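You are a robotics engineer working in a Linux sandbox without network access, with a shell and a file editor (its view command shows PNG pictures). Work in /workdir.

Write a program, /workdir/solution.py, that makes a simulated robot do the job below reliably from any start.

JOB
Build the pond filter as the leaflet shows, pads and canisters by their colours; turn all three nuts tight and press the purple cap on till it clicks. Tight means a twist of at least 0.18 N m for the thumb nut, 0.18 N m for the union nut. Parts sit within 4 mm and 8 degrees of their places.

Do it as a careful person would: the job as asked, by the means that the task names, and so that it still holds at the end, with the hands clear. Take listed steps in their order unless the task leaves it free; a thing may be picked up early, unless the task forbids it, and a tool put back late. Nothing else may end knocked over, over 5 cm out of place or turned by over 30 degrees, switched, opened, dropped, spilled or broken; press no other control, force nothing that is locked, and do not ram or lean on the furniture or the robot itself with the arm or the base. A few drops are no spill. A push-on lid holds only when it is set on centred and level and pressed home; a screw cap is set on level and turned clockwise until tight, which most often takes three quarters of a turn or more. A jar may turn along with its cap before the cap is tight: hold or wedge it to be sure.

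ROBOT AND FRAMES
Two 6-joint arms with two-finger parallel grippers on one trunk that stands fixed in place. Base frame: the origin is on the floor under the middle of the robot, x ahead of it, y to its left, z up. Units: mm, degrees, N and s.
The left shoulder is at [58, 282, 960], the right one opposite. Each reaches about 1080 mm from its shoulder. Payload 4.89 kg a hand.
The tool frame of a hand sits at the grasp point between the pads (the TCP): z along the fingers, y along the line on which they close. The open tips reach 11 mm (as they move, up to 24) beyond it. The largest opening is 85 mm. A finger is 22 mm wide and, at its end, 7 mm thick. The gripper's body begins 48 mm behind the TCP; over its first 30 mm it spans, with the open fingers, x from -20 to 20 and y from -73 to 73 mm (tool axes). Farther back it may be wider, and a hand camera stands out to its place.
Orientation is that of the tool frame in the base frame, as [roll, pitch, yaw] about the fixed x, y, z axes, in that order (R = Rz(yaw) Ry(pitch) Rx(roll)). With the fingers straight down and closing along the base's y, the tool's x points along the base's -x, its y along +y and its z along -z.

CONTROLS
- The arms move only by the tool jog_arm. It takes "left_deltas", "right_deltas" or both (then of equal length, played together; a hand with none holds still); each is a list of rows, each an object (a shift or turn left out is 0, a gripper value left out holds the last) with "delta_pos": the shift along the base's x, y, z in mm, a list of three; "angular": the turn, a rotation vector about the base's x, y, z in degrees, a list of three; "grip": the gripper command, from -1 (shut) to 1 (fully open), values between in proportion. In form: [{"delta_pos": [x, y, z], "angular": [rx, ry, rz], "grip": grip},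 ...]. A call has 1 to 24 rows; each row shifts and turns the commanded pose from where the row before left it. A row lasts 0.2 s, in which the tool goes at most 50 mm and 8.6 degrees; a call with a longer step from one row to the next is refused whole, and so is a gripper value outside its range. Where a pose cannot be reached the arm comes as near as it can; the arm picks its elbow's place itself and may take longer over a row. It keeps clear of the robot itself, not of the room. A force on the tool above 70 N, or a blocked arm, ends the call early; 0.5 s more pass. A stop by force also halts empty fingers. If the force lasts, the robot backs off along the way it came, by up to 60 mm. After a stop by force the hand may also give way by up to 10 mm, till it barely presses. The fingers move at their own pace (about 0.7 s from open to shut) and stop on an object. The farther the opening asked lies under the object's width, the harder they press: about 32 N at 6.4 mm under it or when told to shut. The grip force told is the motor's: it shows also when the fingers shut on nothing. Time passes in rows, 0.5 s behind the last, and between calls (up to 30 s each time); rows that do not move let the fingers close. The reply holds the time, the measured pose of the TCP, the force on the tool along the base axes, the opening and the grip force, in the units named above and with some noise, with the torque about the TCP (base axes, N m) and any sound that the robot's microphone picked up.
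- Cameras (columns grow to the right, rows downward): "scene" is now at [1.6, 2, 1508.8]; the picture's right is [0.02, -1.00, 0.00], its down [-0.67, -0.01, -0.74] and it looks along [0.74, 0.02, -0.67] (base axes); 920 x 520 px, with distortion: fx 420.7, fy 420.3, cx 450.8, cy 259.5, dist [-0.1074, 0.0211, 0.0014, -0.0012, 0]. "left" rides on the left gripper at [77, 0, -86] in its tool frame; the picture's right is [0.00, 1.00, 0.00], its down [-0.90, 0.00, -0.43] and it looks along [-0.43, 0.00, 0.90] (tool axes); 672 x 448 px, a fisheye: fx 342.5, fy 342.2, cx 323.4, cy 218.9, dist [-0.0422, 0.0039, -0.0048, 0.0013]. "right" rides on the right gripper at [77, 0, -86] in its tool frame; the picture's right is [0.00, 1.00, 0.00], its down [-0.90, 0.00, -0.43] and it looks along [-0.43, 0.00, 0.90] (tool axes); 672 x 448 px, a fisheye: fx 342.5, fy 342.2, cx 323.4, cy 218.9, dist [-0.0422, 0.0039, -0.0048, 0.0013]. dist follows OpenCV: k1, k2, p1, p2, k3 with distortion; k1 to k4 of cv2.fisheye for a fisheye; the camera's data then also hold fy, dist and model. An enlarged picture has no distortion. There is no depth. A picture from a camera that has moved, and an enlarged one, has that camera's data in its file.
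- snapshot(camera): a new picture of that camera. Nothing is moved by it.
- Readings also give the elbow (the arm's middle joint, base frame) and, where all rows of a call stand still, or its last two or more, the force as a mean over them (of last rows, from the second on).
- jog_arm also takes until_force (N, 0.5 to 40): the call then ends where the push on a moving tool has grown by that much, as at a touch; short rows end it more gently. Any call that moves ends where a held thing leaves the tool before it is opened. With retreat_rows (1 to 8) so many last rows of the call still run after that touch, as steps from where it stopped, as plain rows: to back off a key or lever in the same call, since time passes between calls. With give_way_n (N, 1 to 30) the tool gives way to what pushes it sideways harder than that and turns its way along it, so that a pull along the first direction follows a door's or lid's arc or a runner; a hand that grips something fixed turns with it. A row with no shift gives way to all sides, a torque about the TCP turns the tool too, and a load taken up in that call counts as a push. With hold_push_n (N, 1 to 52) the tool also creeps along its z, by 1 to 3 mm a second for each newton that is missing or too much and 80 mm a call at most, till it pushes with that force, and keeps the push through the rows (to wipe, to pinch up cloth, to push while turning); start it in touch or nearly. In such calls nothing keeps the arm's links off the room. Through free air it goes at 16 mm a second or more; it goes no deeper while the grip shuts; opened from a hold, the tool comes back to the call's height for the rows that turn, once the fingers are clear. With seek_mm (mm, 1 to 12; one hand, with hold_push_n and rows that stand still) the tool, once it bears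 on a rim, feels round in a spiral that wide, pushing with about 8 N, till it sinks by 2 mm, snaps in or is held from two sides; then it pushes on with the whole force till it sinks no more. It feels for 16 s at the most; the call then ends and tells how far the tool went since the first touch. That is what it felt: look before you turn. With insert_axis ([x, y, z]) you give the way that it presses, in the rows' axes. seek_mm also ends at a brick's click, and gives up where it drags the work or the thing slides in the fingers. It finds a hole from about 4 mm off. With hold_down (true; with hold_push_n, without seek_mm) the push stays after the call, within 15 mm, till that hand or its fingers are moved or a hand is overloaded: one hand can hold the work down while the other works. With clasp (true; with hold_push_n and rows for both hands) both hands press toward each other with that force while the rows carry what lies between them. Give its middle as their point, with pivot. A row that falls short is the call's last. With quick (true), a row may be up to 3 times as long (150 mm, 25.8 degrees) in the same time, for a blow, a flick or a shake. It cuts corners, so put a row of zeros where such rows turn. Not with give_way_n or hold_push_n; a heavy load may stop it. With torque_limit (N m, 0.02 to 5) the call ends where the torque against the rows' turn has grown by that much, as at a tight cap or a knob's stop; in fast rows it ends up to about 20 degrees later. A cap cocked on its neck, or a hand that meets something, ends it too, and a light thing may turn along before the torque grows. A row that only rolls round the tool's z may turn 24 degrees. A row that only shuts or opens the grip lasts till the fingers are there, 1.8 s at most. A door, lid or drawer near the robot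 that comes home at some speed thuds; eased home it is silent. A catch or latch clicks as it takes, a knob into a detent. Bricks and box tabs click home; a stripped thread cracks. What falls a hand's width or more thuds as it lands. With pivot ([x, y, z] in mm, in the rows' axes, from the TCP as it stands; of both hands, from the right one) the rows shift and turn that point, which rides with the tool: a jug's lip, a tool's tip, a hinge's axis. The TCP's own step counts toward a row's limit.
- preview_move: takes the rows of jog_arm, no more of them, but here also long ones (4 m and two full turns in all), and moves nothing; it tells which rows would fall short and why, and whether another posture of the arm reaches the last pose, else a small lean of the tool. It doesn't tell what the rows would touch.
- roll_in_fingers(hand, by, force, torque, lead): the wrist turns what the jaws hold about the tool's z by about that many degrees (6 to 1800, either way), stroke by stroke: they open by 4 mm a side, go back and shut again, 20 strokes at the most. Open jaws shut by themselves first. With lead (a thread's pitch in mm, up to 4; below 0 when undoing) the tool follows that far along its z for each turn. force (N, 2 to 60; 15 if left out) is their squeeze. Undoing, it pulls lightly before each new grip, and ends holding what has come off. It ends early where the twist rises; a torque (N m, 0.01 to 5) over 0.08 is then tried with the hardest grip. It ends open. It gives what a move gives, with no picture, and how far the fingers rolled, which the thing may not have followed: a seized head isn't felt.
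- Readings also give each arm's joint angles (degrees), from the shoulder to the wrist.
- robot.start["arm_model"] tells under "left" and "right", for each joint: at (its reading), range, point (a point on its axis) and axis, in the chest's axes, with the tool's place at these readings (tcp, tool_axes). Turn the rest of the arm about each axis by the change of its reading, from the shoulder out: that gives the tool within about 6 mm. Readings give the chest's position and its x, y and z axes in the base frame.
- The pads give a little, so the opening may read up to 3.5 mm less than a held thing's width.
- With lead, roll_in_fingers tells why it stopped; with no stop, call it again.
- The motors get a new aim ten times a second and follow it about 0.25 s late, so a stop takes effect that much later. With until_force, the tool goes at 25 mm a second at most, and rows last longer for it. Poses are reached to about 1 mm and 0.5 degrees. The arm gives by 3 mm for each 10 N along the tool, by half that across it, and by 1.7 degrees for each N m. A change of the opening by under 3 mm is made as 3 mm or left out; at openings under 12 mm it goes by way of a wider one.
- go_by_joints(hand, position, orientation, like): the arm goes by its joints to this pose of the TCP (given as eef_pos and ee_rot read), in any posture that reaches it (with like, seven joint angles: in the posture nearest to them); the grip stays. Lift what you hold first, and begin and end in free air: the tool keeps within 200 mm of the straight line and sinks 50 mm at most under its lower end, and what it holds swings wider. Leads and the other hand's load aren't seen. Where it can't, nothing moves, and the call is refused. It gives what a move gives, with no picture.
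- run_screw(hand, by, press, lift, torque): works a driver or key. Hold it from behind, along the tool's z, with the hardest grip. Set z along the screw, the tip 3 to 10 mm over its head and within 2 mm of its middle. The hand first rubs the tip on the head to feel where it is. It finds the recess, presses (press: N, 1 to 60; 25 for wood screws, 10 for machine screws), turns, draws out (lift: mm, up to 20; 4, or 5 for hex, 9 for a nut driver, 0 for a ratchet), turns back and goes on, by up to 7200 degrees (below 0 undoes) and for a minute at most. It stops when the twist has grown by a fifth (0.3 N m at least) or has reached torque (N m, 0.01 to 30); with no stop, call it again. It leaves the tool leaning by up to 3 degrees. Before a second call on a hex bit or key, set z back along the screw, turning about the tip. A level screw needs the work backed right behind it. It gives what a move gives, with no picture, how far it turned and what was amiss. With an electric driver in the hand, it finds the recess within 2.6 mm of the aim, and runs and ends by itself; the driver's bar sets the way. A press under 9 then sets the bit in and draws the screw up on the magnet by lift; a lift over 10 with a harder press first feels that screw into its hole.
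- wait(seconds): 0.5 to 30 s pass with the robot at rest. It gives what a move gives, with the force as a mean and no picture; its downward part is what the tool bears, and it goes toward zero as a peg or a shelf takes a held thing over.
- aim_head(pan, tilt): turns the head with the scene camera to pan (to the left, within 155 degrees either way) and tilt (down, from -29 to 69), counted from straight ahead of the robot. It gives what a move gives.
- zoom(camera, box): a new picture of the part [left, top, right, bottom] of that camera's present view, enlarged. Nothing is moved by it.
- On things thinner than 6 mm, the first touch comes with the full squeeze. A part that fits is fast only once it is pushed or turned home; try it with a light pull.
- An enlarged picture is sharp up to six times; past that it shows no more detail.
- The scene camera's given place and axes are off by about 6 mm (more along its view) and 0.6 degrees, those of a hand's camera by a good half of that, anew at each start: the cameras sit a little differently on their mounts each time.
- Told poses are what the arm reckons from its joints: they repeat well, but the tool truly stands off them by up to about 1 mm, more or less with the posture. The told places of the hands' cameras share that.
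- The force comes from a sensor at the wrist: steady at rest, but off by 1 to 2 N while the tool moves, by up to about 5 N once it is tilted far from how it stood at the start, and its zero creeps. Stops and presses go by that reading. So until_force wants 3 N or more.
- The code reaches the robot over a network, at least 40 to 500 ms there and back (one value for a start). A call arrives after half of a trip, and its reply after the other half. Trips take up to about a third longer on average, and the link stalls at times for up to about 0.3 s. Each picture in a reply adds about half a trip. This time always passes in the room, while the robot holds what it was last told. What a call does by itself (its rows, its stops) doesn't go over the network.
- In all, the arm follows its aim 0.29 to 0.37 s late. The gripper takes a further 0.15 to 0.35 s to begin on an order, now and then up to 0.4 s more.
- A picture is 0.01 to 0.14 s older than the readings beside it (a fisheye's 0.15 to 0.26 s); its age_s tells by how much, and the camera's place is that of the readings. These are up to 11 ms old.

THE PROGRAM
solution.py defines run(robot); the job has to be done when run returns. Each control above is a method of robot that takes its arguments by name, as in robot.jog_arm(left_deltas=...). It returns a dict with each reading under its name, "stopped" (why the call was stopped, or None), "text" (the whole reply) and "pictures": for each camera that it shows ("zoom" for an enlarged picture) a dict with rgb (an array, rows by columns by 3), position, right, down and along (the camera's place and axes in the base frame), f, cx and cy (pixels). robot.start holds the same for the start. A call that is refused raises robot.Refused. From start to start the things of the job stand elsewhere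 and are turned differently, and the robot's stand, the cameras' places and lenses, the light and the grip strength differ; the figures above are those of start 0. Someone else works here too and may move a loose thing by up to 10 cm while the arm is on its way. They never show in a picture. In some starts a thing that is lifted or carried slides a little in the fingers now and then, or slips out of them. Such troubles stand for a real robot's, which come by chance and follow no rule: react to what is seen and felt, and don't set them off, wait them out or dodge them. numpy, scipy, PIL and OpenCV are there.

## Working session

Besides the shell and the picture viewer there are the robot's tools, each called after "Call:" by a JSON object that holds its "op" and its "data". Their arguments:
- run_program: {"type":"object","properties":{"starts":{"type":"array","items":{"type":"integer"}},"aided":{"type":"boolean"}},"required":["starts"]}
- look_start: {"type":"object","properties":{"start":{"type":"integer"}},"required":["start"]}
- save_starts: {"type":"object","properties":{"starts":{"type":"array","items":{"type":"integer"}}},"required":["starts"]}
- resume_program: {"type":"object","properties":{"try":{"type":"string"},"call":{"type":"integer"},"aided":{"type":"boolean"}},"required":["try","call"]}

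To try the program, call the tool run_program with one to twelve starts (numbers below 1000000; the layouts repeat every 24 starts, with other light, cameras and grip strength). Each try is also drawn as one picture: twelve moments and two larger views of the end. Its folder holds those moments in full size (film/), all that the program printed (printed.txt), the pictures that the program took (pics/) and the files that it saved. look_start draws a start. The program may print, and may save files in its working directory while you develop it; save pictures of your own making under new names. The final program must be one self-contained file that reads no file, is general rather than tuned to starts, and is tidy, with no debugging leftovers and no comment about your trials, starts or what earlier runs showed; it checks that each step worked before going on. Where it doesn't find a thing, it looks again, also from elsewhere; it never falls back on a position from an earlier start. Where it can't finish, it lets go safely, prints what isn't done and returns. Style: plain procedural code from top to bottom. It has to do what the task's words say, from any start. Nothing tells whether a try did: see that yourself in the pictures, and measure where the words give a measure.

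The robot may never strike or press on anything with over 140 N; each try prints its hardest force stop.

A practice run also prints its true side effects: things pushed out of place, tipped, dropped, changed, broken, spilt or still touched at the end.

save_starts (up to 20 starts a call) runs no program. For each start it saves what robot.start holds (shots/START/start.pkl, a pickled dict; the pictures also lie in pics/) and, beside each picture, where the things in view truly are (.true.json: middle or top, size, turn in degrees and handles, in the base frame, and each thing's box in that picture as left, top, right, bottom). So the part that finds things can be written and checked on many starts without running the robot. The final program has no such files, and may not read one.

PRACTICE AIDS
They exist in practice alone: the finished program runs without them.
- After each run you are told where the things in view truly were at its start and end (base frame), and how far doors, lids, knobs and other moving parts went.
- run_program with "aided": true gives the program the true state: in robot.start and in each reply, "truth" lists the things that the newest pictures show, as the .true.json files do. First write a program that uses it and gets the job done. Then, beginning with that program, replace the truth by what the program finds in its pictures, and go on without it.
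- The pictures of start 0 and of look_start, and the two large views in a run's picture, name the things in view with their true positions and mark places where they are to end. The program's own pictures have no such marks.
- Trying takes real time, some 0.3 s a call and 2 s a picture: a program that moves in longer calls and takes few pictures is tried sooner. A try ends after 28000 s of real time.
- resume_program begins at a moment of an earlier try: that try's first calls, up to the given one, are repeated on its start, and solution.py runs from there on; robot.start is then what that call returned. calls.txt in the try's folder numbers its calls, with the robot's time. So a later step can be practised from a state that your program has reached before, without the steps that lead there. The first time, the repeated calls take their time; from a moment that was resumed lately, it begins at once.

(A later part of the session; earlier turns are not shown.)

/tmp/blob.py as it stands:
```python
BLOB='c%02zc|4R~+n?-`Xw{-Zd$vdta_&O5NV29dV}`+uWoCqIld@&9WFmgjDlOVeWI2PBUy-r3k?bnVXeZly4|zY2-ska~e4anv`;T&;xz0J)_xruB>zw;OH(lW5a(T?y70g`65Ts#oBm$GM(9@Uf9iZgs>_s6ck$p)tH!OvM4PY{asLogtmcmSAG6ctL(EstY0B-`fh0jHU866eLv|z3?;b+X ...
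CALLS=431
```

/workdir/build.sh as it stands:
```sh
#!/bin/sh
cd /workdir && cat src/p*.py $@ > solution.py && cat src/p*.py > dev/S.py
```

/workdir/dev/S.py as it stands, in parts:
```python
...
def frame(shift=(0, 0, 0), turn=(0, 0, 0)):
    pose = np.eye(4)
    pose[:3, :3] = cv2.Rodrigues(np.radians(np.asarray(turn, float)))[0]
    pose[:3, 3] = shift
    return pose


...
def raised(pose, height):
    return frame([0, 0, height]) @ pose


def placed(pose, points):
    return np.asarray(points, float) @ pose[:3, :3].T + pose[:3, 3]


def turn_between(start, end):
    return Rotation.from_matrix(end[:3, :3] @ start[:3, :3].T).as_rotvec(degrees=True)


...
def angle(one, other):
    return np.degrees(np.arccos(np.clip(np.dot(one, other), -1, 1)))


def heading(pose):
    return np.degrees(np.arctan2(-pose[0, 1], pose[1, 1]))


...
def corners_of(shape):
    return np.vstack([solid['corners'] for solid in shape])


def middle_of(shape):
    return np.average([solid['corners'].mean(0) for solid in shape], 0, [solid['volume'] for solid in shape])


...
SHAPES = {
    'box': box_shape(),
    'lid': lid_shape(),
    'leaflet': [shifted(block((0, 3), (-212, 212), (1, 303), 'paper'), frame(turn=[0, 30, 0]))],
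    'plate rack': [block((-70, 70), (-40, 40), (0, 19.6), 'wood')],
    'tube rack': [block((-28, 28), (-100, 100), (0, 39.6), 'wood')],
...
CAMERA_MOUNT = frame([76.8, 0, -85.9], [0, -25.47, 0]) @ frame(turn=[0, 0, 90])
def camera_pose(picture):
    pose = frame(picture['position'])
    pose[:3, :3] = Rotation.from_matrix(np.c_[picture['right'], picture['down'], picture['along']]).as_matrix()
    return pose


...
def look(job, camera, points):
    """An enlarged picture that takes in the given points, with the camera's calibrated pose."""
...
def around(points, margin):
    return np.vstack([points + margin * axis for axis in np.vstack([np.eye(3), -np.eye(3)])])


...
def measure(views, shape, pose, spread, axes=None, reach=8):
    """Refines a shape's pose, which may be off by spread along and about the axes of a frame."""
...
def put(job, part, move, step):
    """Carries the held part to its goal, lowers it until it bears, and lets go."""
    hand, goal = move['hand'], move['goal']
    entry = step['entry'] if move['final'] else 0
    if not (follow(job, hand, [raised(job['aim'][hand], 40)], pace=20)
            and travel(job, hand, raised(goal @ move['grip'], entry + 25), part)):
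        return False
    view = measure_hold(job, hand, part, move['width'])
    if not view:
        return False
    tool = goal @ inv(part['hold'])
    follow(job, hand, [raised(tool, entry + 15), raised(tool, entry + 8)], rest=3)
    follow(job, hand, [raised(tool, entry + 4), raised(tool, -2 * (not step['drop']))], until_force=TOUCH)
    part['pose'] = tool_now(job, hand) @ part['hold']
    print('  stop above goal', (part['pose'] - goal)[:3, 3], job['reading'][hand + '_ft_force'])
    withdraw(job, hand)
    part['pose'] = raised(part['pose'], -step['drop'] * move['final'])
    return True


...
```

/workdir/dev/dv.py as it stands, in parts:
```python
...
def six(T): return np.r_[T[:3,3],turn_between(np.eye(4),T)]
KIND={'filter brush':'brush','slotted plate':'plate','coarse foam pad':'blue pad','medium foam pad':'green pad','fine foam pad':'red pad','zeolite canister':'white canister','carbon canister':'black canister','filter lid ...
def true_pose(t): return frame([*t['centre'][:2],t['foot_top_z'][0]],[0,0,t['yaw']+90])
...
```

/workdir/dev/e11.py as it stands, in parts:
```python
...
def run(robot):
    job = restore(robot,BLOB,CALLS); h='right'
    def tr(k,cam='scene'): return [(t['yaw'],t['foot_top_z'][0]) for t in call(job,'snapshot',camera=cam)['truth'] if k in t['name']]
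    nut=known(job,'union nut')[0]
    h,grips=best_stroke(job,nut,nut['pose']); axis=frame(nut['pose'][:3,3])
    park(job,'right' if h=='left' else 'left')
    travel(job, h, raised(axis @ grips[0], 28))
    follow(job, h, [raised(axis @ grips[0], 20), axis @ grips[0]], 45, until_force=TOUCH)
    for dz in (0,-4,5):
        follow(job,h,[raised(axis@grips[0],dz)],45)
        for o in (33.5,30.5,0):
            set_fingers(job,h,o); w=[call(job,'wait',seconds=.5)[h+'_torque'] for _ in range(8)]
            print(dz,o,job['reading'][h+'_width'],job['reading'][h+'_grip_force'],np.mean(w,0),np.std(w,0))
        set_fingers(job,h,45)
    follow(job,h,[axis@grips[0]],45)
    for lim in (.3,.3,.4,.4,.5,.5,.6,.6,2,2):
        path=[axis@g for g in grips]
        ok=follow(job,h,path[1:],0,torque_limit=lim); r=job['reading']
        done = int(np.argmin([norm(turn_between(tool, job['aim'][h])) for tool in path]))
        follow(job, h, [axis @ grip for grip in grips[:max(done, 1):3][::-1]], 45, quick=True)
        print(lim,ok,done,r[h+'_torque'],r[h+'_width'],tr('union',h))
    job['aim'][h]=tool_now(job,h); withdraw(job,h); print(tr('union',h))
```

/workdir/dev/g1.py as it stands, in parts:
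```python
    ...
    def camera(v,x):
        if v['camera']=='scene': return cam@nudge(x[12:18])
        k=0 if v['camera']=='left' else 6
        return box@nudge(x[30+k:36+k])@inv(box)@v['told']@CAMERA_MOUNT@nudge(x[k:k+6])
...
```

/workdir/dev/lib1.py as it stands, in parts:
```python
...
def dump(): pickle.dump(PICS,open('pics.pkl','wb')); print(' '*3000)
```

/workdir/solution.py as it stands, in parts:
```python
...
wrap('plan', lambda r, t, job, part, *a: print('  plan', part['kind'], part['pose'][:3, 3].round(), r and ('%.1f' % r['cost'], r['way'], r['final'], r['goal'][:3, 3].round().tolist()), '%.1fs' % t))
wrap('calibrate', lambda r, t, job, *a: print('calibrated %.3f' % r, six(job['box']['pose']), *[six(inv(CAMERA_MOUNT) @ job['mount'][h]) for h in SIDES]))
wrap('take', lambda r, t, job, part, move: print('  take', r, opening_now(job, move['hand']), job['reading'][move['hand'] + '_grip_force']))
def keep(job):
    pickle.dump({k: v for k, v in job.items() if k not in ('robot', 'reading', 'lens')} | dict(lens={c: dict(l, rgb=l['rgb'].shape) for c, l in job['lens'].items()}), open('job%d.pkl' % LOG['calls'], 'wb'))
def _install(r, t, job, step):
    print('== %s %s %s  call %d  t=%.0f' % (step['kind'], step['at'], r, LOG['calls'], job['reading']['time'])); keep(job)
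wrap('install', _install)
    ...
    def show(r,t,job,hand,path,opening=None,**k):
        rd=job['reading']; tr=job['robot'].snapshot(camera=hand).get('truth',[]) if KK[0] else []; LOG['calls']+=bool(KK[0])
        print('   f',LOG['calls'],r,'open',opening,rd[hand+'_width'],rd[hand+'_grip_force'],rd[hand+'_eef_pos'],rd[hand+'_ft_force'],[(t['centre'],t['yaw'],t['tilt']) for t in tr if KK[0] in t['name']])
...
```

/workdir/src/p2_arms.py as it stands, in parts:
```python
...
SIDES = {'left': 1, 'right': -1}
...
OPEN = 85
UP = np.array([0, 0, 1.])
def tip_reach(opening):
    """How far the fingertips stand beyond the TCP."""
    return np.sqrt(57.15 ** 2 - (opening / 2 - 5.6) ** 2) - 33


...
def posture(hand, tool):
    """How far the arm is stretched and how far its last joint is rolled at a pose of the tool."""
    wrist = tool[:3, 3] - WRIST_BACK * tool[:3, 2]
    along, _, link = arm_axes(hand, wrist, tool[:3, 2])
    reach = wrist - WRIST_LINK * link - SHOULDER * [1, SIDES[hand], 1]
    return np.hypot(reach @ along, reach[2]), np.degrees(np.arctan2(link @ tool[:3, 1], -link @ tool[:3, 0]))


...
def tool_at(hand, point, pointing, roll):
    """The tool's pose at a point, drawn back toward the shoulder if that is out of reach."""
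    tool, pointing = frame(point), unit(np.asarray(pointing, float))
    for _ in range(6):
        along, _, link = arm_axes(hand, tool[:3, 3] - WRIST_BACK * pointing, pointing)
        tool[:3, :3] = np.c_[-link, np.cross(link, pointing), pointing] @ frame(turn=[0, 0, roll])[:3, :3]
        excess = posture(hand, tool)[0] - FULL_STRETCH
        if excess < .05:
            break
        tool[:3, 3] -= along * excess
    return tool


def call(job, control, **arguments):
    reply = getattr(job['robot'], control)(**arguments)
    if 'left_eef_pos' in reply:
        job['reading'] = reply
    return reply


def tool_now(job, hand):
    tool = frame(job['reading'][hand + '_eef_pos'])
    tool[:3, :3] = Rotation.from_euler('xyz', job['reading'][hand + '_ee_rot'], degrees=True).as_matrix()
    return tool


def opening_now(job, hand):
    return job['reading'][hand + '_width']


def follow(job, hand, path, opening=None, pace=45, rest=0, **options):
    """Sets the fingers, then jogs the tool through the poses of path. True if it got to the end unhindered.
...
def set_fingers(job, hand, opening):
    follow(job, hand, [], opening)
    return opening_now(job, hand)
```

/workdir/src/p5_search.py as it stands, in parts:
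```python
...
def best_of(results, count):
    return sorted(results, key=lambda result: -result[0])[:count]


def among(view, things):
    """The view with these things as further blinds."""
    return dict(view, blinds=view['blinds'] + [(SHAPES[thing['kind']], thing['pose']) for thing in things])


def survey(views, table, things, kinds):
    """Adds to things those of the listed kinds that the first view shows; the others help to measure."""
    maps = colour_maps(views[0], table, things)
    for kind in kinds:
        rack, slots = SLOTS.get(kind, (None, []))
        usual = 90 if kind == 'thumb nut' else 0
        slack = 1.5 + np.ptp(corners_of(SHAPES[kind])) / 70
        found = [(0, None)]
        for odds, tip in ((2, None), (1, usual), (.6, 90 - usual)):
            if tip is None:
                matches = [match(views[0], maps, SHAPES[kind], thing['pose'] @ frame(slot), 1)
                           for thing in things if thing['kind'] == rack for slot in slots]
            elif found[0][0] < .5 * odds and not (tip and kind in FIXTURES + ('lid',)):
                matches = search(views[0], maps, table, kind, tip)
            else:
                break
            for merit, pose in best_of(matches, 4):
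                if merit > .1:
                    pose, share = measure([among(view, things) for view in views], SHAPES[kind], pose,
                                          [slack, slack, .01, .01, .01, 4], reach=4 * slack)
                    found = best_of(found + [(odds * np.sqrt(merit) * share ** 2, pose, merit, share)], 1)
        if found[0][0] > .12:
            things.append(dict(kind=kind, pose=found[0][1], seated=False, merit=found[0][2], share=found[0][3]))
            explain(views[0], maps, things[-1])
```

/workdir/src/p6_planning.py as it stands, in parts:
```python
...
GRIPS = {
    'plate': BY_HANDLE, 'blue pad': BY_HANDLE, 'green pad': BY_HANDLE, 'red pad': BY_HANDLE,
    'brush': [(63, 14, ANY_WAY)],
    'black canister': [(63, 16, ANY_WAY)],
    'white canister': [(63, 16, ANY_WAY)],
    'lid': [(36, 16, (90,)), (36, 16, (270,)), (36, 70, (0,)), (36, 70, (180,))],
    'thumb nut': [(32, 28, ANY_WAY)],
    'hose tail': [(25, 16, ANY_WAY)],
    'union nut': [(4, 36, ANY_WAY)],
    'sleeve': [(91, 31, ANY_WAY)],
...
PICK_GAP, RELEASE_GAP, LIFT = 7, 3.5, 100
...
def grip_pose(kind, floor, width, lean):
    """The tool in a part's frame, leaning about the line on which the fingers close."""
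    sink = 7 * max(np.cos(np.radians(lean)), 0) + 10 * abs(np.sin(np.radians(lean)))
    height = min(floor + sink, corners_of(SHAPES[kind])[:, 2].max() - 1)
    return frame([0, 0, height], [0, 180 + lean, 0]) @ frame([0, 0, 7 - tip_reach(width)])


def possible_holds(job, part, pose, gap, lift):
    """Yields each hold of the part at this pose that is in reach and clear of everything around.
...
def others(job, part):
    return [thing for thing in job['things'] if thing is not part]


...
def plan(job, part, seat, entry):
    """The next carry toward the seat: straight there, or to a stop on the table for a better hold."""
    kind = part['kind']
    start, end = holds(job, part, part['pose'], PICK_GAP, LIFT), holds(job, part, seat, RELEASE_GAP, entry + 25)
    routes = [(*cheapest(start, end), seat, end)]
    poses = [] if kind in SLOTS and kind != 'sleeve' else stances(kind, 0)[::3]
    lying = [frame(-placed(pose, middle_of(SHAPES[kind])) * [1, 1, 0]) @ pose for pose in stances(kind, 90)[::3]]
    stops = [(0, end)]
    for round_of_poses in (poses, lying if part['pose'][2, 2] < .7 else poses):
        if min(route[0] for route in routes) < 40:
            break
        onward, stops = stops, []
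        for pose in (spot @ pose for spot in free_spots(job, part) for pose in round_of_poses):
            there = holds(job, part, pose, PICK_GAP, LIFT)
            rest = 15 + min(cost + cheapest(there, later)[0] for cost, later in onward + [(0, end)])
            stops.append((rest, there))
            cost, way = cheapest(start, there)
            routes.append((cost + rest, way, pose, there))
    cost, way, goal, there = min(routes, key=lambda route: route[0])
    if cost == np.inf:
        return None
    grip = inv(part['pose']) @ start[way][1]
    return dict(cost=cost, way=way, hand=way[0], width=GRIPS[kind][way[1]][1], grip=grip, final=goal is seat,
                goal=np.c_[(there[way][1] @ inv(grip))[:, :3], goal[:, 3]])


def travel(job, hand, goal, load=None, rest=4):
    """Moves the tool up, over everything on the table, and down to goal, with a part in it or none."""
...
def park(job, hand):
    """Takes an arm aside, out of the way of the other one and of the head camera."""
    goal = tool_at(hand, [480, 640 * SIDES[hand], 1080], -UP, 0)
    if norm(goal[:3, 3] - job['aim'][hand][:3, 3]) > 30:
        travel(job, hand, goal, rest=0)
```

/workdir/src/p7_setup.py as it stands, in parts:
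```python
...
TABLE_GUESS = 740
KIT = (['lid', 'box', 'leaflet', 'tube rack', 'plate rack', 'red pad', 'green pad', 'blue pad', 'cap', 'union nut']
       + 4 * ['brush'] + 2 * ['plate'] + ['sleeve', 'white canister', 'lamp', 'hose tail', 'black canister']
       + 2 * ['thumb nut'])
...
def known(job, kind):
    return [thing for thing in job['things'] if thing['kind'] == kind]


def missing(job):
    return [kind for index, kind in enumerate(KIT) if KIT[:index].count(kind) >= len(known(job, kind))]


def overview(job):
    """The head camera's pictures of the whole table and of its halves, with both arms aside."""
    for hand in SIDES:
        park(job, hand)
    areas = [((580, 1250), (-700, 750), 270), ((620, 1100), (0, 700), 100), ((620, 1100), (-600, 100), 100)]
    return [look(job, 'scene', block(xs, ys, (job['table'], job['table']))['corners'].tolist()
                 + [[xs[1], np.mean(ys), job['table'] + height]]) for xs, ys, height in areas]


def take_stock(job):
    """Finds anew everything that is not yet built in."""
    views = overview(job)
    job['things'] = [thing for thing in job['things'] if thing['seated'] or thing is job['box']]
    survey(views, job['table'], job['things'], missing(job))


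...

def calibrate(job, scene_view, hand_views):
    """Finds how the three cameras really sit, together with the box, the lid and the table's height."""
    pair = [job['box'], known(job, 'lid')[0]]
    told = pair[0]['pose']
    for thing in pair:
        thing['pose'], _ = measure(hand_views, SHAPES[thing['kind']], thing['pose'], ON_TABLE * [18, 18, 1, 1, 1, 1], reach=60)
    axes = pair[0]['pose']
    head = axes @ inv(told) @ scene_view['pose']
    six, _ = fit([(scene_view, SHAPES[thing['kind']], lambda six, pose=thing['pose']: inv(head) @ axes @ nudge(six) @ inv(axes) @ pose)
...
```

View /workdir/pics/a.png

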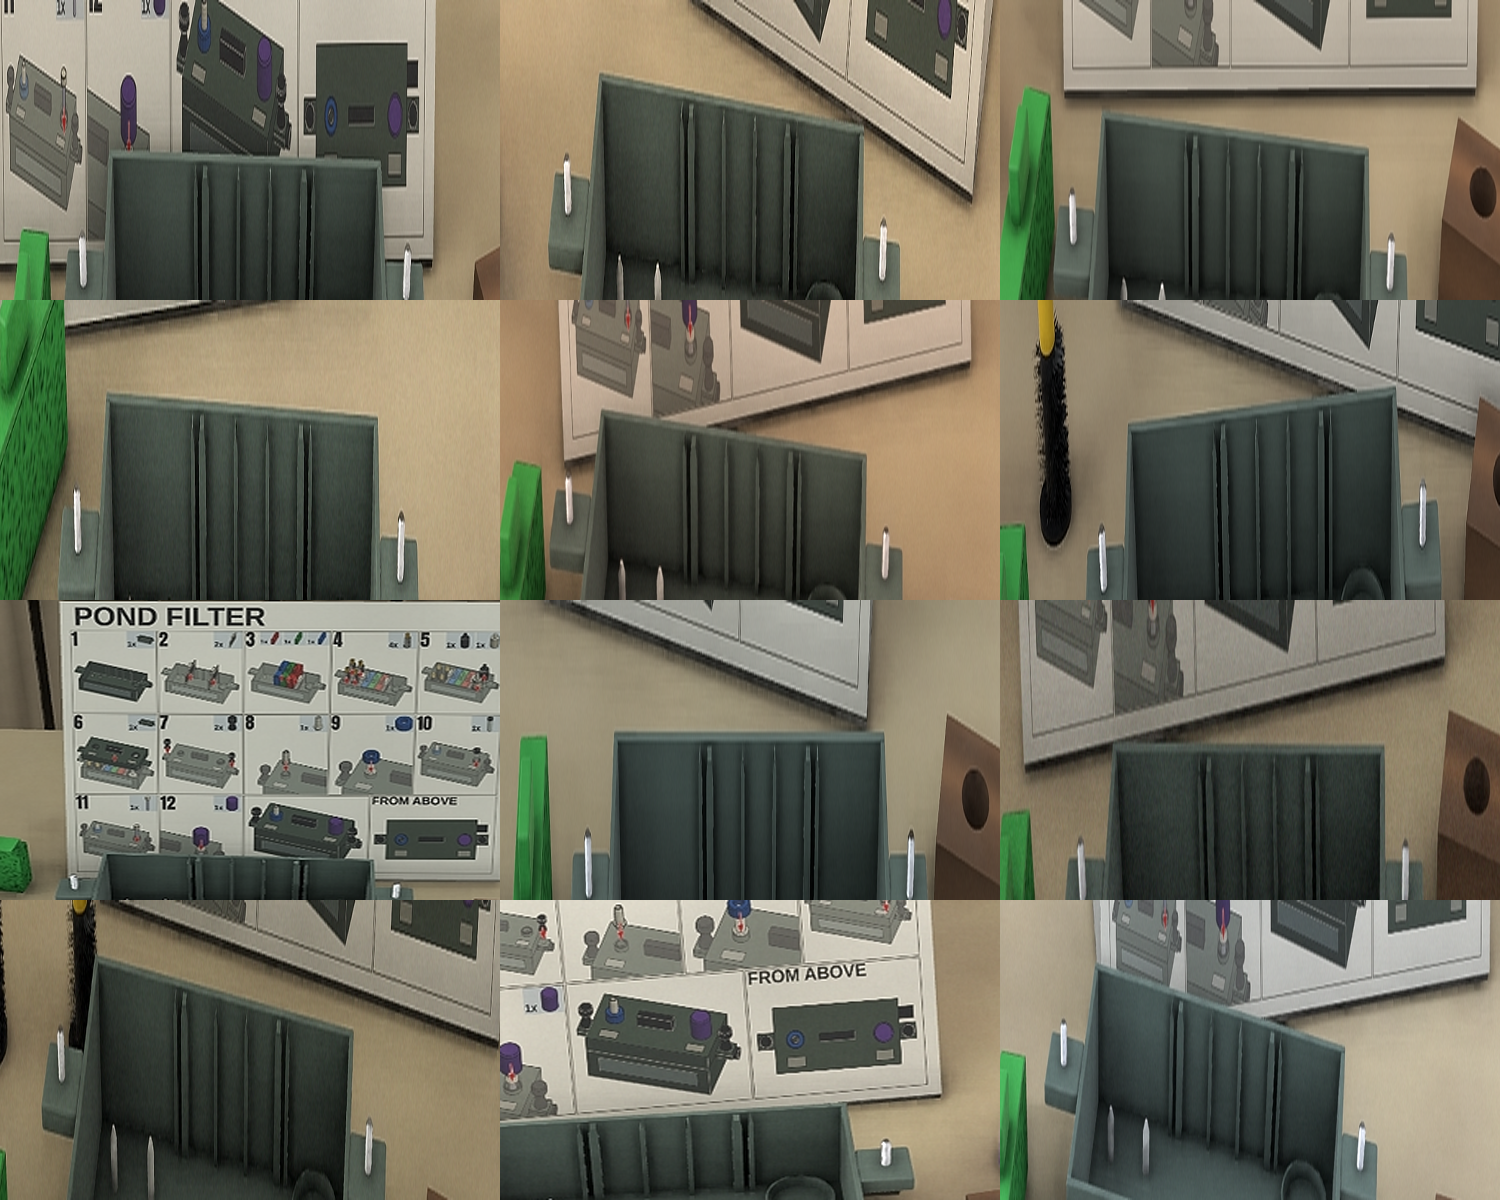

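```bash
cd /workdir && python - <<'E'
p='src/p2_arms.py'; s=open(p).read()
s=s.replace("""        job['reading'] = reply
    return reply
""","""        job['reading'] = reply
    job['heard'] += str(reply.get('heard', ''))
    return reply
""")
open(p,'w').write(s)

p='src/p5_search.py'; s=open(p).read()
s=s.replace("share ** 2, pose, merit, share)], 1)","share ** 2, pose)], 1)").replace(", merit=found[0][2], share=found[0][3]","")
open(p,'w').write(s)

p='src/p6_planning.py'; s=open(p).read()
s+='''

def send(job, hand, goal):
    """Parks the other arm and brings this one to goal."""
    park(job, 'left' if hand == 'right' else 'right')
    return travel(job, hand, goal)
'''
open(p,'w').write(s)

p='src/p7_setup.py'; s=open(p).read()
a=s.index('def missing'); b=s.index('def overview')
s=s[:a]+'''def missing(job, kinds):
    return [kind for index, kind in enumerate(kinds) if kinds[:index].count(kind) >= len(known(job, kind))]


'''+s[b:]
a=s.index('def take_stock'); b=s.index('def calibrate(')
s=s[:a]+'''def wide_view(job, hand):
    return look(job, hand, placed(tool_now(job, hand) @ CAMERA_MOUNT, [[-80, -60, 100], [80, 55, 100]]))


def find(job, kinds):
    """Looks for things with the head camera, and then for what is left with the hand cameras."""
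    survey(overview(job), job['table'], job['things'], missing(job, kinds))
    for hand, side in SIDES.items():
        for x, y in ((620, 480), (850, 480), (820, 130), (620, 130)):
            if missing(job, kinds) and send(job, hand, tool_at(hand, [x, y * side, job['table'] + 300], -UP, 0)):
                survey([wide_view(job, hand)], job['table'], job['things'], missing(job, kinds))


def take_stock(job):
    """Finds anew everything that is not yet built in."""
    job['things'] = [thing for thing in job['things'] if thing['seated']]
    find(job, KIT)


def calibration_views(job):
    """Each hand camera's pictures of the box and the lid from four sides."""
    views = []
    for hand, side in SIDES.items():
        for point, pointing, roll in (((-115, 0, 180), (0, 0, -1), -100), ((-15, 0, 160), (.45, -.1 * side, -1), -20),
                                      ((-155, 0, 150), (0, 0, -1), 30), ((-75, 40 * side, 160), (.1, -.4 * side, -1), 110)):
            if send(job, hand, tool_at(hand, placed(job['box']['pose'], point), pointing, roll)):
                views.append(wide_view(job, hand))
    return views


'''+s[b:]+'''

def get_bearings(job):
    """Finds the box and the lid, calibrates the cameras on them and then finds the rest. True if that worked."""
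    job['things'] = []
    find(job, KIT[:3])
    if missing(job, KIT[:2]):
        return False
    job['box'] = known(job, 'box')[0]
    job['box']['seated'] = True
    pair = [placed(known(job, kind)[0]['pose'], corners_of(SHAPES[kind])) for kind in KIT[:2]]
    for hand in SIDES:
        park(job, hand)
    scene_view = look(job, 'scene', around(np.vstack(pair), 20))
    if calibrate(job, scene_view, calibration_views(job)) < .65:
        return False
    take_stock(job)
    job['used'] = np.array([thing['pose'][:2, 3] for thing in job['things']])
    return True
'''
open(p,'w').write(s)
E
cat > src/p8_handling.py <<'E'


# ---------------------------------------------------------------- taking and putting

IN_HAND = np.array([1, .3, .7, .7, 1.5, .7])
TOUCH = 6


def picture_of(job, hand, part, margin=25):
    view = look(job, hand, around(placed(part['pose'], corners_of(SHAPES[part['kind']])), margin))
    return among(view, others(job, part))


def differs(one, other, shift, turn):
    return norm(one[:3, 3] - other[:3, 3]) > shift or norm(turn_between(one, other)) > turn


def locate(job, hand, part):
    """Measures a loose part, either way round, with the hand's camera. False if it isn't where it was."""
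    shape, pose = SHAPES[part['kind']], part['pose']
    view = picture_of(job, hand, part)
    corners = placed(pose, corners_of(shape))
    middle = frame((corners.min(0) + corners.max(0)) / 2)
    tilt = 2 if corners[:, 2].min() > job['table'] + 3 else .05
    straight, reverse = (measure([view], shape, middle @ frame(turn=[0, 0, turn]) @ inv(middle) @ pose,
                                 [3, 3, .2, tilt, tilt, 6], reach=12) for turn in (0, 180))
    part['pose'], share = reverse if reverse[1] > straight[1] + .05 else straight
    return share > .5


def withdraw(job, hand):
    """Opens the fingers a little, rises clear and opens them wide."""
    tool = job['aim'][hand]
    above = tool_at(hand, tool[:3, 3] + 60 * UP, tool[:3, 2], posture(hand, tool)[1])
    follow(job, hand, [raised(tool, 25), above], opening_now(job, hand) + 2 * RELEASE_GAP + 1, pace=25)
    follow(job, hand, [], OPEN, rest=3)


def holding(job, move):
    return opening_now(job, move['hand']) > .55 * move['width']


def take(job, part, move):
    """Grips a part as planned and lifts it. False if it has to be looked for or planned for again."""
    hand, width, planned = move['hand'], move['width'], part['pose'] @ move['grip']
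    if not (send(job, hand, raised(planned, LIFT)) and locate(job, hand, part)):
        take_stock(job)
        return False
    tool = part['pose'] @ move['grip']
    if differs(tool, planned, 6, 6):
        return False
    if (follow(job, hand, [raised(tool, 25)], width + 2 * PICK_GAP, rest=3)
            and follow(job, hand, [raised(tool, 20), tool], until_force=TOUCH)):
        set_fingers(job, hand, .45 * width if 'pad' in part['kind'] else 0)
        part['hold'] = inv(move['grip'])
        if holding(job, move) and follow(job, hand, [raised(tool, 40)], pace=20):
            return True
    withdraw(job, hand)
    return False


def measure_hold(job, part, move):
    """Measures how a part sits in the fingers, allowing for its having slid. False if it isn't seen there."""
    hand = move['hand']
    tool = tool_now(job, hand)
    squash = np.diag([1, opening_now(job, hand) / move['width'] if 'pad' in part['kind'] else 1, 1, 1])
    part['pose'] = tool @ part['hold']
    view = picture_of(job, hand, part, 45)
    squashed = tool @ squash @ part['hold']
    firm, slid = (measure([view], SHAPES[part['kind']], squashed, IN_HAND * play, tool @ frame([0, 0, 15]), reach)
                  for play, reach in ((1, 6), ([4, 1, 6, 1, 6, 1], 20)))
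    pose, share = slid if slid[1] > firm[1] + .08 else firm
    part['pose'] = pose @ inv(squashed) @ part['pose']
    part['hold'] = inv(tool) @ part['pose']
    return share > .4


def lower(job, part, hand, goal, entry, drop):
    """Lowers the held part to its goal, or until it bears. True if it is down."""
    tool = goal @ inv(part['hold'])
    follow(job, hand, [raised(tool, entry + 15), raised(tool, entry + 8)], rest=3)
    follow(job, hand, [raised(tool, entry + 4), raised(tool, 0 if drop else -2)], until_force=TOUCH)
    part['pose'] = tool_now(job, hand) @ part['hold']
    return part['pose'][2, 3] < goal[2, 3] + 3


def put(job, part, move, goal, entry=0, drop=0):
    """Carries the held part to a goal and lets go of it there. False if it is lost or won't go in."""
    hand = move['hand']
    for offset in ((0, 0, 0), (0, 0, 0), (1, 1, 0), (-1, -1, 0), (1, -1, 0), (-1, 1, 0)):
        travel(job, hand, raised(goal @ move['grip'], entry + 25), part)
        if not holding(job, move):
            break
        if measure_hold(job, part, move) and lower(job, part, hand, frame(offset) @ goal, entry, drop):
            withdraw(job, hand)
            part['pose'] = raised(part['pose'], -drop)
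            return True
    return False


def carry(job, part, move, entry, drop):
    """Takes a part and puts it at the move's goal; failing that, it goes back to where it stood."""
    if not take(job, part, move):
        return False
    origin, hand = part['pose'], move['hand']
    if put(job, part, move, move['goal'], entry * move['final'], drop * move['final']):
        return True
    if holding(job, move):
        travel(job, hand, raised(origin @ move['grip'], LIFT), part)
        follow(job, hand, [origin @ move['grip']], until_force=TOUCH)
    withdraw(job, hand)
    take_stock(job)
    return False


def inspect(job, hand, part, seat):
    """Measures a part that has been let go. True if it sits in its seat."""
    view, shape = picture_of(job, hand, part), SHAPES[part['kind']]
    fits = [measure([view], shape, pose, spread, reach=reach)[::-1] for pose, spread, reach in (
        (np.c_[part['pose'][:, :3], seat[:, 3]], [.7, .7, .7, .7, .7, 1], 4), (part['pose'], [2, 2, 3, 3, 3, 2], 12))]
    share, part['pose'] = fits[1] if fits[1][0] > fits[0][0] + .08 else fits[0]
    off = placed(part['pose'], middle_of(shape)) - placed(seat, middle_of(shape))
    return share > .3 and norm(off) < 3 and angle(part['pose'][:3, 2], UP) < 6


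# ---------------------------------------------------------------- fastening

SNUG, TIGHT, TIGHT_ENOUGH = .27, .32, .24


def best_stroke(job, nut, seat):
    """The hand and its grips, in the nut's frame, along the longest clockwise sweep that it can make."""
    rolls = {(way, turn): posture(way[0], tool)[1] for way, turn, _, tool in possible_holds(job, nut, seat, 4.5, 35)}
    strokes = [(-np.inf, (None, 0, 0), [])]
    for way, first in rolls:
        turns = [first]
        while len(turns) < 12 and abs(rolls.get((way, (turns[-1] - 15) % 360), 999) - rolls[way, turns[-1] % 360]) < 60:
            turns.append(turns[-1] - 15)
        strokes.append((len(turns) - (way[2] / 17) ** 2, way, np.arange(first, turns[-1] - 1, -7.5)))
    _, (hand, _, lean), turns = best_of(strokes, 1)[0]
    grip = grip_pose(nut['kind'], *GRIPS[nut['kind']][0][:2], lean)
    return hand, [frame(turn=[0, 0, turn]) @ grip for turn in turns]


def twist_now(job, hand):
    return job['reading'][hand + '_torque'][2]


def pull_tight(job, hand, path):
    """Grips a nut and turns it step by step until it is tight. Gives the highest twist that it bore."""
    slack, highest = twist_now(job, hand), 0
    set_fingers(job, hand, 0)
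    for tool in path:
        follow(job, hand, [tool])
        highest = max(highest, twist_now(job, hand) - slack)
        if highest > TIGHT:
            break
    return highest


def tighten(job, nut, seat, pitch):
    """Runs a nut down its thread in quick strokes and pulls it tight in a slow one. True if it is tight and seated."""
    hand, grips = best_stroke(job, nut, seat)
    opening, axis = GRIPS[nut['kind']][0][1] + 9, frame(nut['pose'][:3, 3])
    if len(grips) < 5 or not send(job, hand, raised(axis @ grips[0], 28)):
        return False
    follow(job, hand, [raised(axis @ grips[0], 20), axis @ grips[0]], opening, until_force=TOUCH)
    snug, twist = False, 0
    for _ in range(int((axis[2, 3] - seat[2, 3] + 4) / pitch * 48 / (len(grips) - 1)) + 4):
        deeper = raised(axis, -min(pitch * (len(grips) - 1) / 48, axis[2, 3] - seat[2, 3]))
        path = [pose @ grip for pose, grip in zip(np.linspace(axis, deeper, len(grips)), grips)]
        if snug:
            snug, twist = False, pull_tight(job, hand, path[1:])
        else:
            snug = not follow(job, hand, path[1:], 0, torque_limit=SNUG)
        done = int(np.argmin([norm(turn_between(tool, job['aim'][hand])) for tool in path]))
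        axis = path[done] @ inv(grips[done])
        follow(job, hand, [axis @ grip for grip in grips[:max(done, 1):3][::-1]], opening, quick=True)
        if twist > TIGHT_ENOUGH:
            break
    withdraw(job, hand)
    nut['pose'] = axis
    return inspect(job, hand, nut, seat) and twist > TIGHT_ENOUGH


def clicked(job):
    return 'snap' in job['heard'] or 'click' in job['heard']


def press(job, hand, cap, seat):
    """Presses on the middle of the cap with shut fingertips, harder and harder. True once it has clicked home."""
    tool = np.c_[job['aim'][hand][:, :3], cap['pose'] @ [0, 0, corners_of(SHAPES['cap'])[:, 2].max(), 1]]
    tool = tool @ frame([9 * np.clip(10 * tool[2, 0], -1, 1), 0, -tip_reach(0)])
    follow(job, hand, [raised(tool, 25), raised(tool, 8)], 0, rest=3)
    follow(job, hand, [raised(tool, -3)], until_force=4)
    for force in (15, 25, 35, 45, 52):
        call(job, 'jog_arm', **{hand + '_deltas': [{}] * 8}, hold_push_n=force, insert_axis=[0, 0, -1])
        if clicked(job):
            break
    job['aim'][hand] = tool_now(job, hand)
    follow(job, hand, [raised(tool, 10)])
    withdraw(job, hand)
    return inspect(job, hand, cap, seat) and clicked(job)
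E
cat > src/p9_job.py <<'E'


# ---------------------------------------------------------------- the job

def step(kind, on, at, entry, drop=0, proud=0, pitch=0):
    """A part and its seat in the frame of the box or the lid.

    It comes straight down for the last `entry` mm, is let go `drop` above where it comes to
    rest, and rests `proud` of its seat until it is screwed or pressed home.
    """
    return dict(kind=kind, on=on, at=at, entry=entry, drop=drop, proud=proud, pitch=pitch)


STEPS = [
    *(step('plate', 'box', (0, y, 6), 60) for y in (41, -59)),
    step('blue pad', 'box', (0, 20, 6), 46, drop=14),
    step('green pad', 'box', (0, -9, 6), 46, drop=14),
    step('red pad', 'box', (0, -38, 6), 46, drop=14),
    *(step('brush', 'box', (x, y, 6), 60) for x in (30, -30) for y in (65, 101)),
    step('black canister', 'box', (38, -92, 6), 60),
    step('white canister', 'box', (-38, -92, 6), 60),
    step('lid', 'box', (0, 0, 65.4), 24),
    *(step('thumb nut', 'box', (0, y, 71), 8, proud=6, pitch=1) for y in (-141, 141)),
    step('hose tail', 'lid', (0, 83, 34.1), 11),
    step('union nut', 'lid', (0, 83, 36.3), 45, proud=4, pitch=2.5),
    step('sleeve', 'lid', (0, -92, -48.6), 89, drop=2),
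    step('lamp', 'lid', (0, -92, -29.8), 85),
    step('cap', 'lid', (0, -92, 32.6), 38, proud=1),
]


def install(job, step):
    """Brings a part to its seat and fastens it there. True if that is done."""
    for _ in range(12):
        seat = known(job, step['on'])[0]['pose'] @ frame(step['at'])
        rest = raised(seat, step['proud'])
        moves = [plan(job, part, raised(rest, step['drop']), step['entry'])
                 for part in known(job, step['kind']) if not part['seated']]
        move = min(filter(None, moves), key=lambda move: move['cost'], default=None)
        if not move:
            take_stock(job)
            continue
        part, hand, job['heard'] = move['part'], move['hand'], ''
        if carry(job, part, move, step['entry'], step['drop']) and move['final'] and inspect(job, hand, part, rest):
            part['seated'] = True
            if step['pitch']:
                return tighten(job, part, seat, step['pitch'])
            return not step['proud'] or press(job, hand, part, seat)
    return False


def run(robot):
    pictures = robot.start['pictures']
    job = dict(robot=robot, reading=robot.start, heard='', lens=pictures, table=TABLE_GUESS, things=[],
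               mount=dict(left=CAMERA_MOUNT, right=CAMERA_MOUNT, scene=camera_pose(pictures['scene'])))
    job['aim'] = {hand: tool_now(job, hand) for hand in SIDES}
    remaining = list(STEPS)
    try:
        if any(get_bearings(job) for _ in range(3)):
            while remaining and install(job, remaining[0]):
                remaining.pop(0)
        for hand in SIDES:
            park(job, hand)
    except robot.Refused as refusal:
        print('The robot refused a move:', refusal)
    print('Not done: ' + ', '.join(step['kind'] for step in remaining) if remaining else 'The pond filter is built.')
E
sed -i "s/return dict(cost=cost, way=way, hand=way\[0\]/return dict(part=part, cost=cost, way=way, hand=way[0]/" src/p6_planning.py
cat > dev/log.py <<'E'


import pickle, time, traceback
np.set_printoptions(precision=1, suppress=True, linewidth=200)
LOG = dict(views=[], depth=0, calls=0, fits=[], truth=[], trace=[])
KIND={'filter brush':'brush','slotted plate':'plate','coarse foam pad':'blue pad','medium foam pad':'green pad','fine foam pad':'red pad','zeolite canister':'white canister','carbon canister':'black canister','filter lid':'lid','quartz sleeve':'sleeve','ultraviolet lamp':'lamp','hose tail':'hose tail','thumb nut':'thumb nut','union nut':'union nut','lamp cap':'cap','filter tank':'box','plate holder':'plate rack','tube holder':'tube rack','filter leaflet':'leaflet'}
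def six(T): return np.r_[T[:3,3],turn_between(np.eye(4),T)]
def wrap(name, show):
    f = globals()[name]
    def g(*a, **k):
        t = time.process_time(); r = f(*a, **k); show(r, time.process_time() - t, *a, **k); return r
    globals()[name] = g
def centre(kind,pose): c=corners_of(SHAPES[kind]); return placed(pose,(c.min(0)+c.max(0))/2)
def versus(kind,pose):
    c=centre(kind,pose); T=[t for t in LOG['truth'] if KIND.get(t['name'])==kind]
    if not T: return ''
    t=min(T,key=lambda t:norm(t['centre']-c)); return 'TRUE%s y%d t%d'%(t['centre']-c,t['yaw'],t['tilt'])
def _call(r, t, job, control, **k):
    LOG['calls'] += 1
    if control=='zoom': LOG['truth']=r.get('truth',[])
    LOG['trace'].append((LOG['calls'],control,{a:b for a,b in k.items() if 'deltas' not in a},[a for a in k if 'deltas' in a],{a:b for a,b in r.items() if a not in('pictures','text','truth')}))
    if r.get('stopped') and 'as was asked' not in r['stopped'] and 'amount asked' not in r['stopped'] or 'out of reach' in r['text']: print('  !!', LOG['calls'], r['stopped'], [l for l in r['text'].split('\n') if 'reach' in l])
    if r.get('heard'): print('  ~', LOG['calls'], r['heard'])
wrap('call', _call)
def _look(r, t, job, cam, pts):
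    r['n'] = len(LOG['views']); LOG['views'].append(dict(r, rgb=cv2.imencode('.jpg', r['rgb'][..., ::-1], [1, 97, cv2.IMWRITE_JPEG_SAMPLING_FACTOR, cv2.IMWRITE_JPEG_SAMPLING_FACTOR_444])[1], blinds=[], call=LOG['calls'], opening=opening_now(job, cam) if cam in SIDES else 0, things=[dict(x) for x in job['things']], table=job['table'], truth=LOG['truth']))
wrap('look', _look)
def _measure(r, t, views, shape, pose, spread, axes=None, reach=8):
    if views[0]['camera'] != 'scene' and not LOG['depth']:
        kind = [k for k in SHAPES if SHAPES[k] is shape]; A = axes if axes is not None else frame(placed(pose, middle_of(shape)))
        LOG['fits'].append((views[0]['n'], kind, pose, r[0], spread, axes, reach, r[1]))
        print('   m', views[0]['n'], *kind, six(inv(A) @ r[0] @ inv(pose) @ A), '%.2f' % r[1], versus(kind[0],r[0]) if kind else '')
wrap('measure', _measure)
_survey = survey
def survey(views, table, things, kinds):
    LOG['depth'] += 1; n = len(things); t = time.process_time(); _survey(views, table, things, kinds); LOG['depth'] -= 1
    rest=list(kinds); [rest.remove(x['kind']) for x in things[n:]]
    print('  SURVEY', views[0]['camera'], views[0]['n'], len(things) - n, 'missing', rest, '%.0fs' % (time.process_time() - t), 'lying', [x['kind'] for x in things[n:] if x['pose'][2, 2] < .7])
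wrap('plan', lambda r, t, job, part, *a: print('  plan', part['kind'], part['pose'][:3, 3].round(), r and ('%.1f' % r['cost'], r['way'], r['final'], r['goal'][:3, 3].round().tolist()), '%.1fs' % t))
wrap('calibrate', lambda r, t, job, *a: print('calibrated %.3f' % r, six(job['box']['pose']), *[six(inv(CAMERA_MOUNT) @ job['mount'][h]) for h in SIDES]))
wrap('take', lambda r, t, job, part, move: print('  take', r, part['kind'], move['way'], opening_now(job, move['hand']), job['reading'][move['hand'] + '_grip_force'], 'call', LOG['calls']))
wrap('lower', lambda r, t, job, part, hand, goal, *a: print('  lower', r, (part['pose']-goal)[:3,3], job['reading'][hand + '_ft_force'], bool(job['reading']['stopped']), opening_now(job,hand), 'call', LOG['calls']))
wrap('inspect', lambda r, t, job, hand, part, seat: print('  inspect', r, part['kind'], centre(part['kind'],part['pose'])-centre(part['kind'],seat), '%.1f'%angle(part['pose'][:3,2],UP), versus(part['kind'],seat)))
wrap('put', lambda r, t, job, part, move, *a: r or print('  put False', opening_now(job, move['hand']), 'call', LOG['calls']))
wrap('pull_tight', lambda r, t, job, hand, path: print('  TWIST %.2f'%r, hand, len(path), 'lean %.0f'%angle(path[0][:3,2],-UP)))
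def keep(job):
    pickle.dump({k: v for k, v in job.items() if k not in ('robot', 'reading', 'lens')} | dict(lens={c: dict(l, rgb=l['rgb'].shape) for c, l in job['lens'].items()}), open('job%d.pkl' % LOG['calls'], 'wb'))
def _install(r, t, job, step):
    print('== %s %s %s  call %d  t=%.0f' % (step['kind'], step['at'], r, LOG['calls'], job['reading']['time'])); job['done']=STEPS.index(step)+bool(r); keep(job)
wrap('install', _install)
def _bearings(r,t,job):
    for l in known(job,'leaflet'):
        cv2.imwrite('leaflet.jpg',look(job,'scene',placed(l['pose'],corners_of(SHAPES['leaflet'])))['rgb'][...,::-1]); print('  leaflet',versus('leaflet',l['pose']),'%.0f'%(heading(l['pose'])-90))
    print('== bearings',r,'call',LOG['calls']); job['done']=0; keep(job)
wrap('get_bearings',_bearings)
def restore(robot, blob, calls):
    import base64, zlib
    job = pickle.loads(zlib.decompress(base64.b85decode(blob))); LOG['calls'] = calls
    for l in job['lens'].values(): l['rgb'] = np.zeros(l['rgb'], np.uint8)
    job.update(robot=robot,heard=''); call(job, 'wait', seconds=.5)
    job['aim'] = {h: tool_now(job, h) for h in SIDES}
    return job
def guarded(f):
    def run(robot):
        try: f(robot)
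        except Exception: print(traceback.format_exc())
        pickle.dump(LOG, open('log.pkl', 'wb')); print(' ' * 3000)
    return run
run = guarded(run)
E
cat > dev/go.py <<'E'
@guarded
def run(robot):
    job = restore(robot,BLOB,CALLS)
    for s in STEPS[job['done']:job['done']+COUNT]:
        if not install(job, s): break
E
cat > resume.py <<'E'
import sys,glob,base64,zlib,os
run,call,dev=sys.argv[1:4]; count=sys.argv[4] if len(sys.argv)>4 else 99
blob=base64.b85encode(zlib.compress(open(sorted(glob.glob(f'runs/{run}*/job{call}.pkl'),key=len)[0],'rb').read())).decode()
open('/tmp/blob.py','w').write(f'\nBLOB={blob!r}\nCALLS={call}\nCOUNT={count}\n')
os.system(f'./build.sh dev/log.py /tmp/blob.py {dev}')
E
./build.sh dev/log.py && python -c "import solution" && df -h /workdir | tail -1; du -sh runs
```

```text
/dev/vda        252G  2.3G   79G   3% /
772M	runs
```

Call:
{"op": "run_program", "data": {"starts": [1,3], "aided": true}}

```text
start 1: the program ran to its end; ended at 296 s after 115 calls; force stops 0; side effects: none; picture: runs/021_start1/film.png
truly, at the start (base frame, mm): filter brush middle [675.0, 288.0, 781.0], turned 34.0 degrees; filter brush middle [696.0, 529.0, 781.0], turned 156.0 degrees; filter brush middle [809.0, 544.0, 781.0], turned 131.0 degrees; filter brush middle [714.0, 412.0, 781.0], turned 45.0 degrees; slotted plate middle [958.0, 518.0, 787.0], turned -106.0 degrees; slotted plate middle [945.0, 472.0, 787.0], turned -106.0 degrees; coarse foam pad middle [908.0, 353.0, 781.0], turned -102.0 degrees; medium foam pad middle [791.0, 298.0, 781.0], turned -92.0 degrees; fine foam pad middle [929.0, 408.0, 781.0], turned 92.0 degrees; zeolite canister middle [730.0, -166.0, 781.0], turned -83.0 degrees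; carbon canister middle [666.0, -283.0, 781.0], turned 160.0 degrees; filter lid middle [715.0, 63.0, 769.0], turned -92.0 degrees; quartz sleeve middle [759.0, -257.0, 792.0], turned -106.0 degrees; ultraviolet lamp middle [897.0, -185.0, 796.0], turned -73.0 degrees; hose tail middle [916.0, -250.0, 794.0], turned -73.0 degrees; thumb nut middle [782.0, -195.0, 753.0], turned -84.0 degrees
truly, at the end (base frame, mm): filter brush middle [675.0, 288.0, 781.0], turned 34.0 degrees; filter brush middle [696.0, 529.0, 781.0], turned 156.0 degrees; filter brush middle [809.0, 544.0, 781.0], turned 131.0 degrees; filter brush middle [714.0, 412.0, 781.0], turned 45.0 degrees; slotted plate middle [960.0, 524.0, 787.0], turned -107.0 degrees; slotted plate middle [955.0, 467.0, 794.0], turned -107.0 degrees; coarse foam pad middle [908.0, 353.0, 781.0], turned -102.0 degrees; medium foam pad middle [791.0, 298.0, 781.0], turned -92.0 degrees; fine foam pad middle [929.0, 408.0, 781.0], turned 92.0 degrees; zeolite canister middle [730.0, -166.0, 781.0], turned -83.0 degrees; carbon canister middle [666.0, -283.0, 781.0], turned 160.0 degrees; filter lid middle [715.0, 63.0, 769.0], turned -92.0 degrees; quartz sleeve middle [759.0, -257.0, 792.0], turned -106.0 degrees; ultraviolet lamp middle [897.0, -185.0, 796.0], turned -73.0 degrees; hose tail middle [916.0, -250.0, 794.0], turned -73.0 degrees; thumb nut middle [782.0, -195.0, 753.0], turned -84.0 degrees

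start 3: the program ran to its end; ended at 1266 s after 455 calls; force stops 0; side effects: none; picture: runs/021_start3/film.png
truly, at the start (base frame, mm): filter brush middle [750.0, 246.0, 781.0], turned 85.0 degrees; filter brush middle [844.0, 251.0, 781.0], turned 105.0 degrees; filter brush middle [1044.0, 486.0, 781.0], turned -87.0 degrees; filter brush middle [728.0, 323.0, 781.0], turned -140.0 degrees; slotted plate middle [823.0, 511.0, 787.0], turned -76.0 degrees; slotted plate middle [835.0, 465.0, 787.0], turned -76.0 degrees; coarse foam pad middle [844.0, 301.0, 781.0], turned -91.0 degrees; medium foam pad middle [1022.0, 261.0, 781.0], turned -118.0 degrees; fine foam pad middle [890.0, 387.0, 781.0], turned -79.0 degrees; zeolite canister middle [735.0, -190.0, 781.0], turned -132.0 degrees; carbon canister middle [711.0, -277.0, 781.0], turned 138.0 degrees; filter lid middle [749.0, 46.0, 769.0], turned -92.0 degrees; quartz sleeve middle [793.0, -459.0, 792.0], turned -118.0 degrees; ultraviolet lamp middle [838.0, -250.0, 796.0], turned -88.0 degrees; hose tail middle [840.0, -318.0, 794.0], turned -88.0 degrees; thumb nut middle [998.0, -220.0, 753.0], turned 66.0 degrees
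truly, at the end (base frame, mm): filter brush middle [969.0, 151.0, 787.0], turned 85.0 degrees; filter brush middle [970.0, 114.0, 787.0], turned 31.0 degrees; filter brush middle [910.0, 150.0, 787.0], turned -162.0 degrees; filter brush middle [910.0, 114.0, 787.0], turned 160.0 degrees; slotted plate middle [940.0, -10.0, 787.0], turned -90.0 degrees; slotted plate middle [940.0, 91.0, 787.0], turned -90.0 degrees; coarse foam pad middle [940.0, 70.0, 787.0], turned -90.0 degrees; medium foam pad middle [940.0, 41.0, 787.0], turned -90.0 degrees; fine foam pad middle [940.0, 11.0, 787.0], turned -90.0 degrees; zeolite canister middle [903.0, -42.0, 787.0], turned -129.0 degrees; carbon canister middle [978.0, -43.0, 787.0], turned 167.0 degrees; filter lid middle [939.0, 49.0, 835.0], turned -90.0 degrees; quartz sleeve middle [939.0, -43.0, 809.0], turned -74.0 degrees; ultraviolet lamp middle [940.0, -42.0, 826.0], turned -60.0 degrees; hose tail middle [939.0, 132.0, 865.0], turned -82.0 degrees; thumb nut middle [940.0, -92.0, 834.0], turned -100.0 degrees
```

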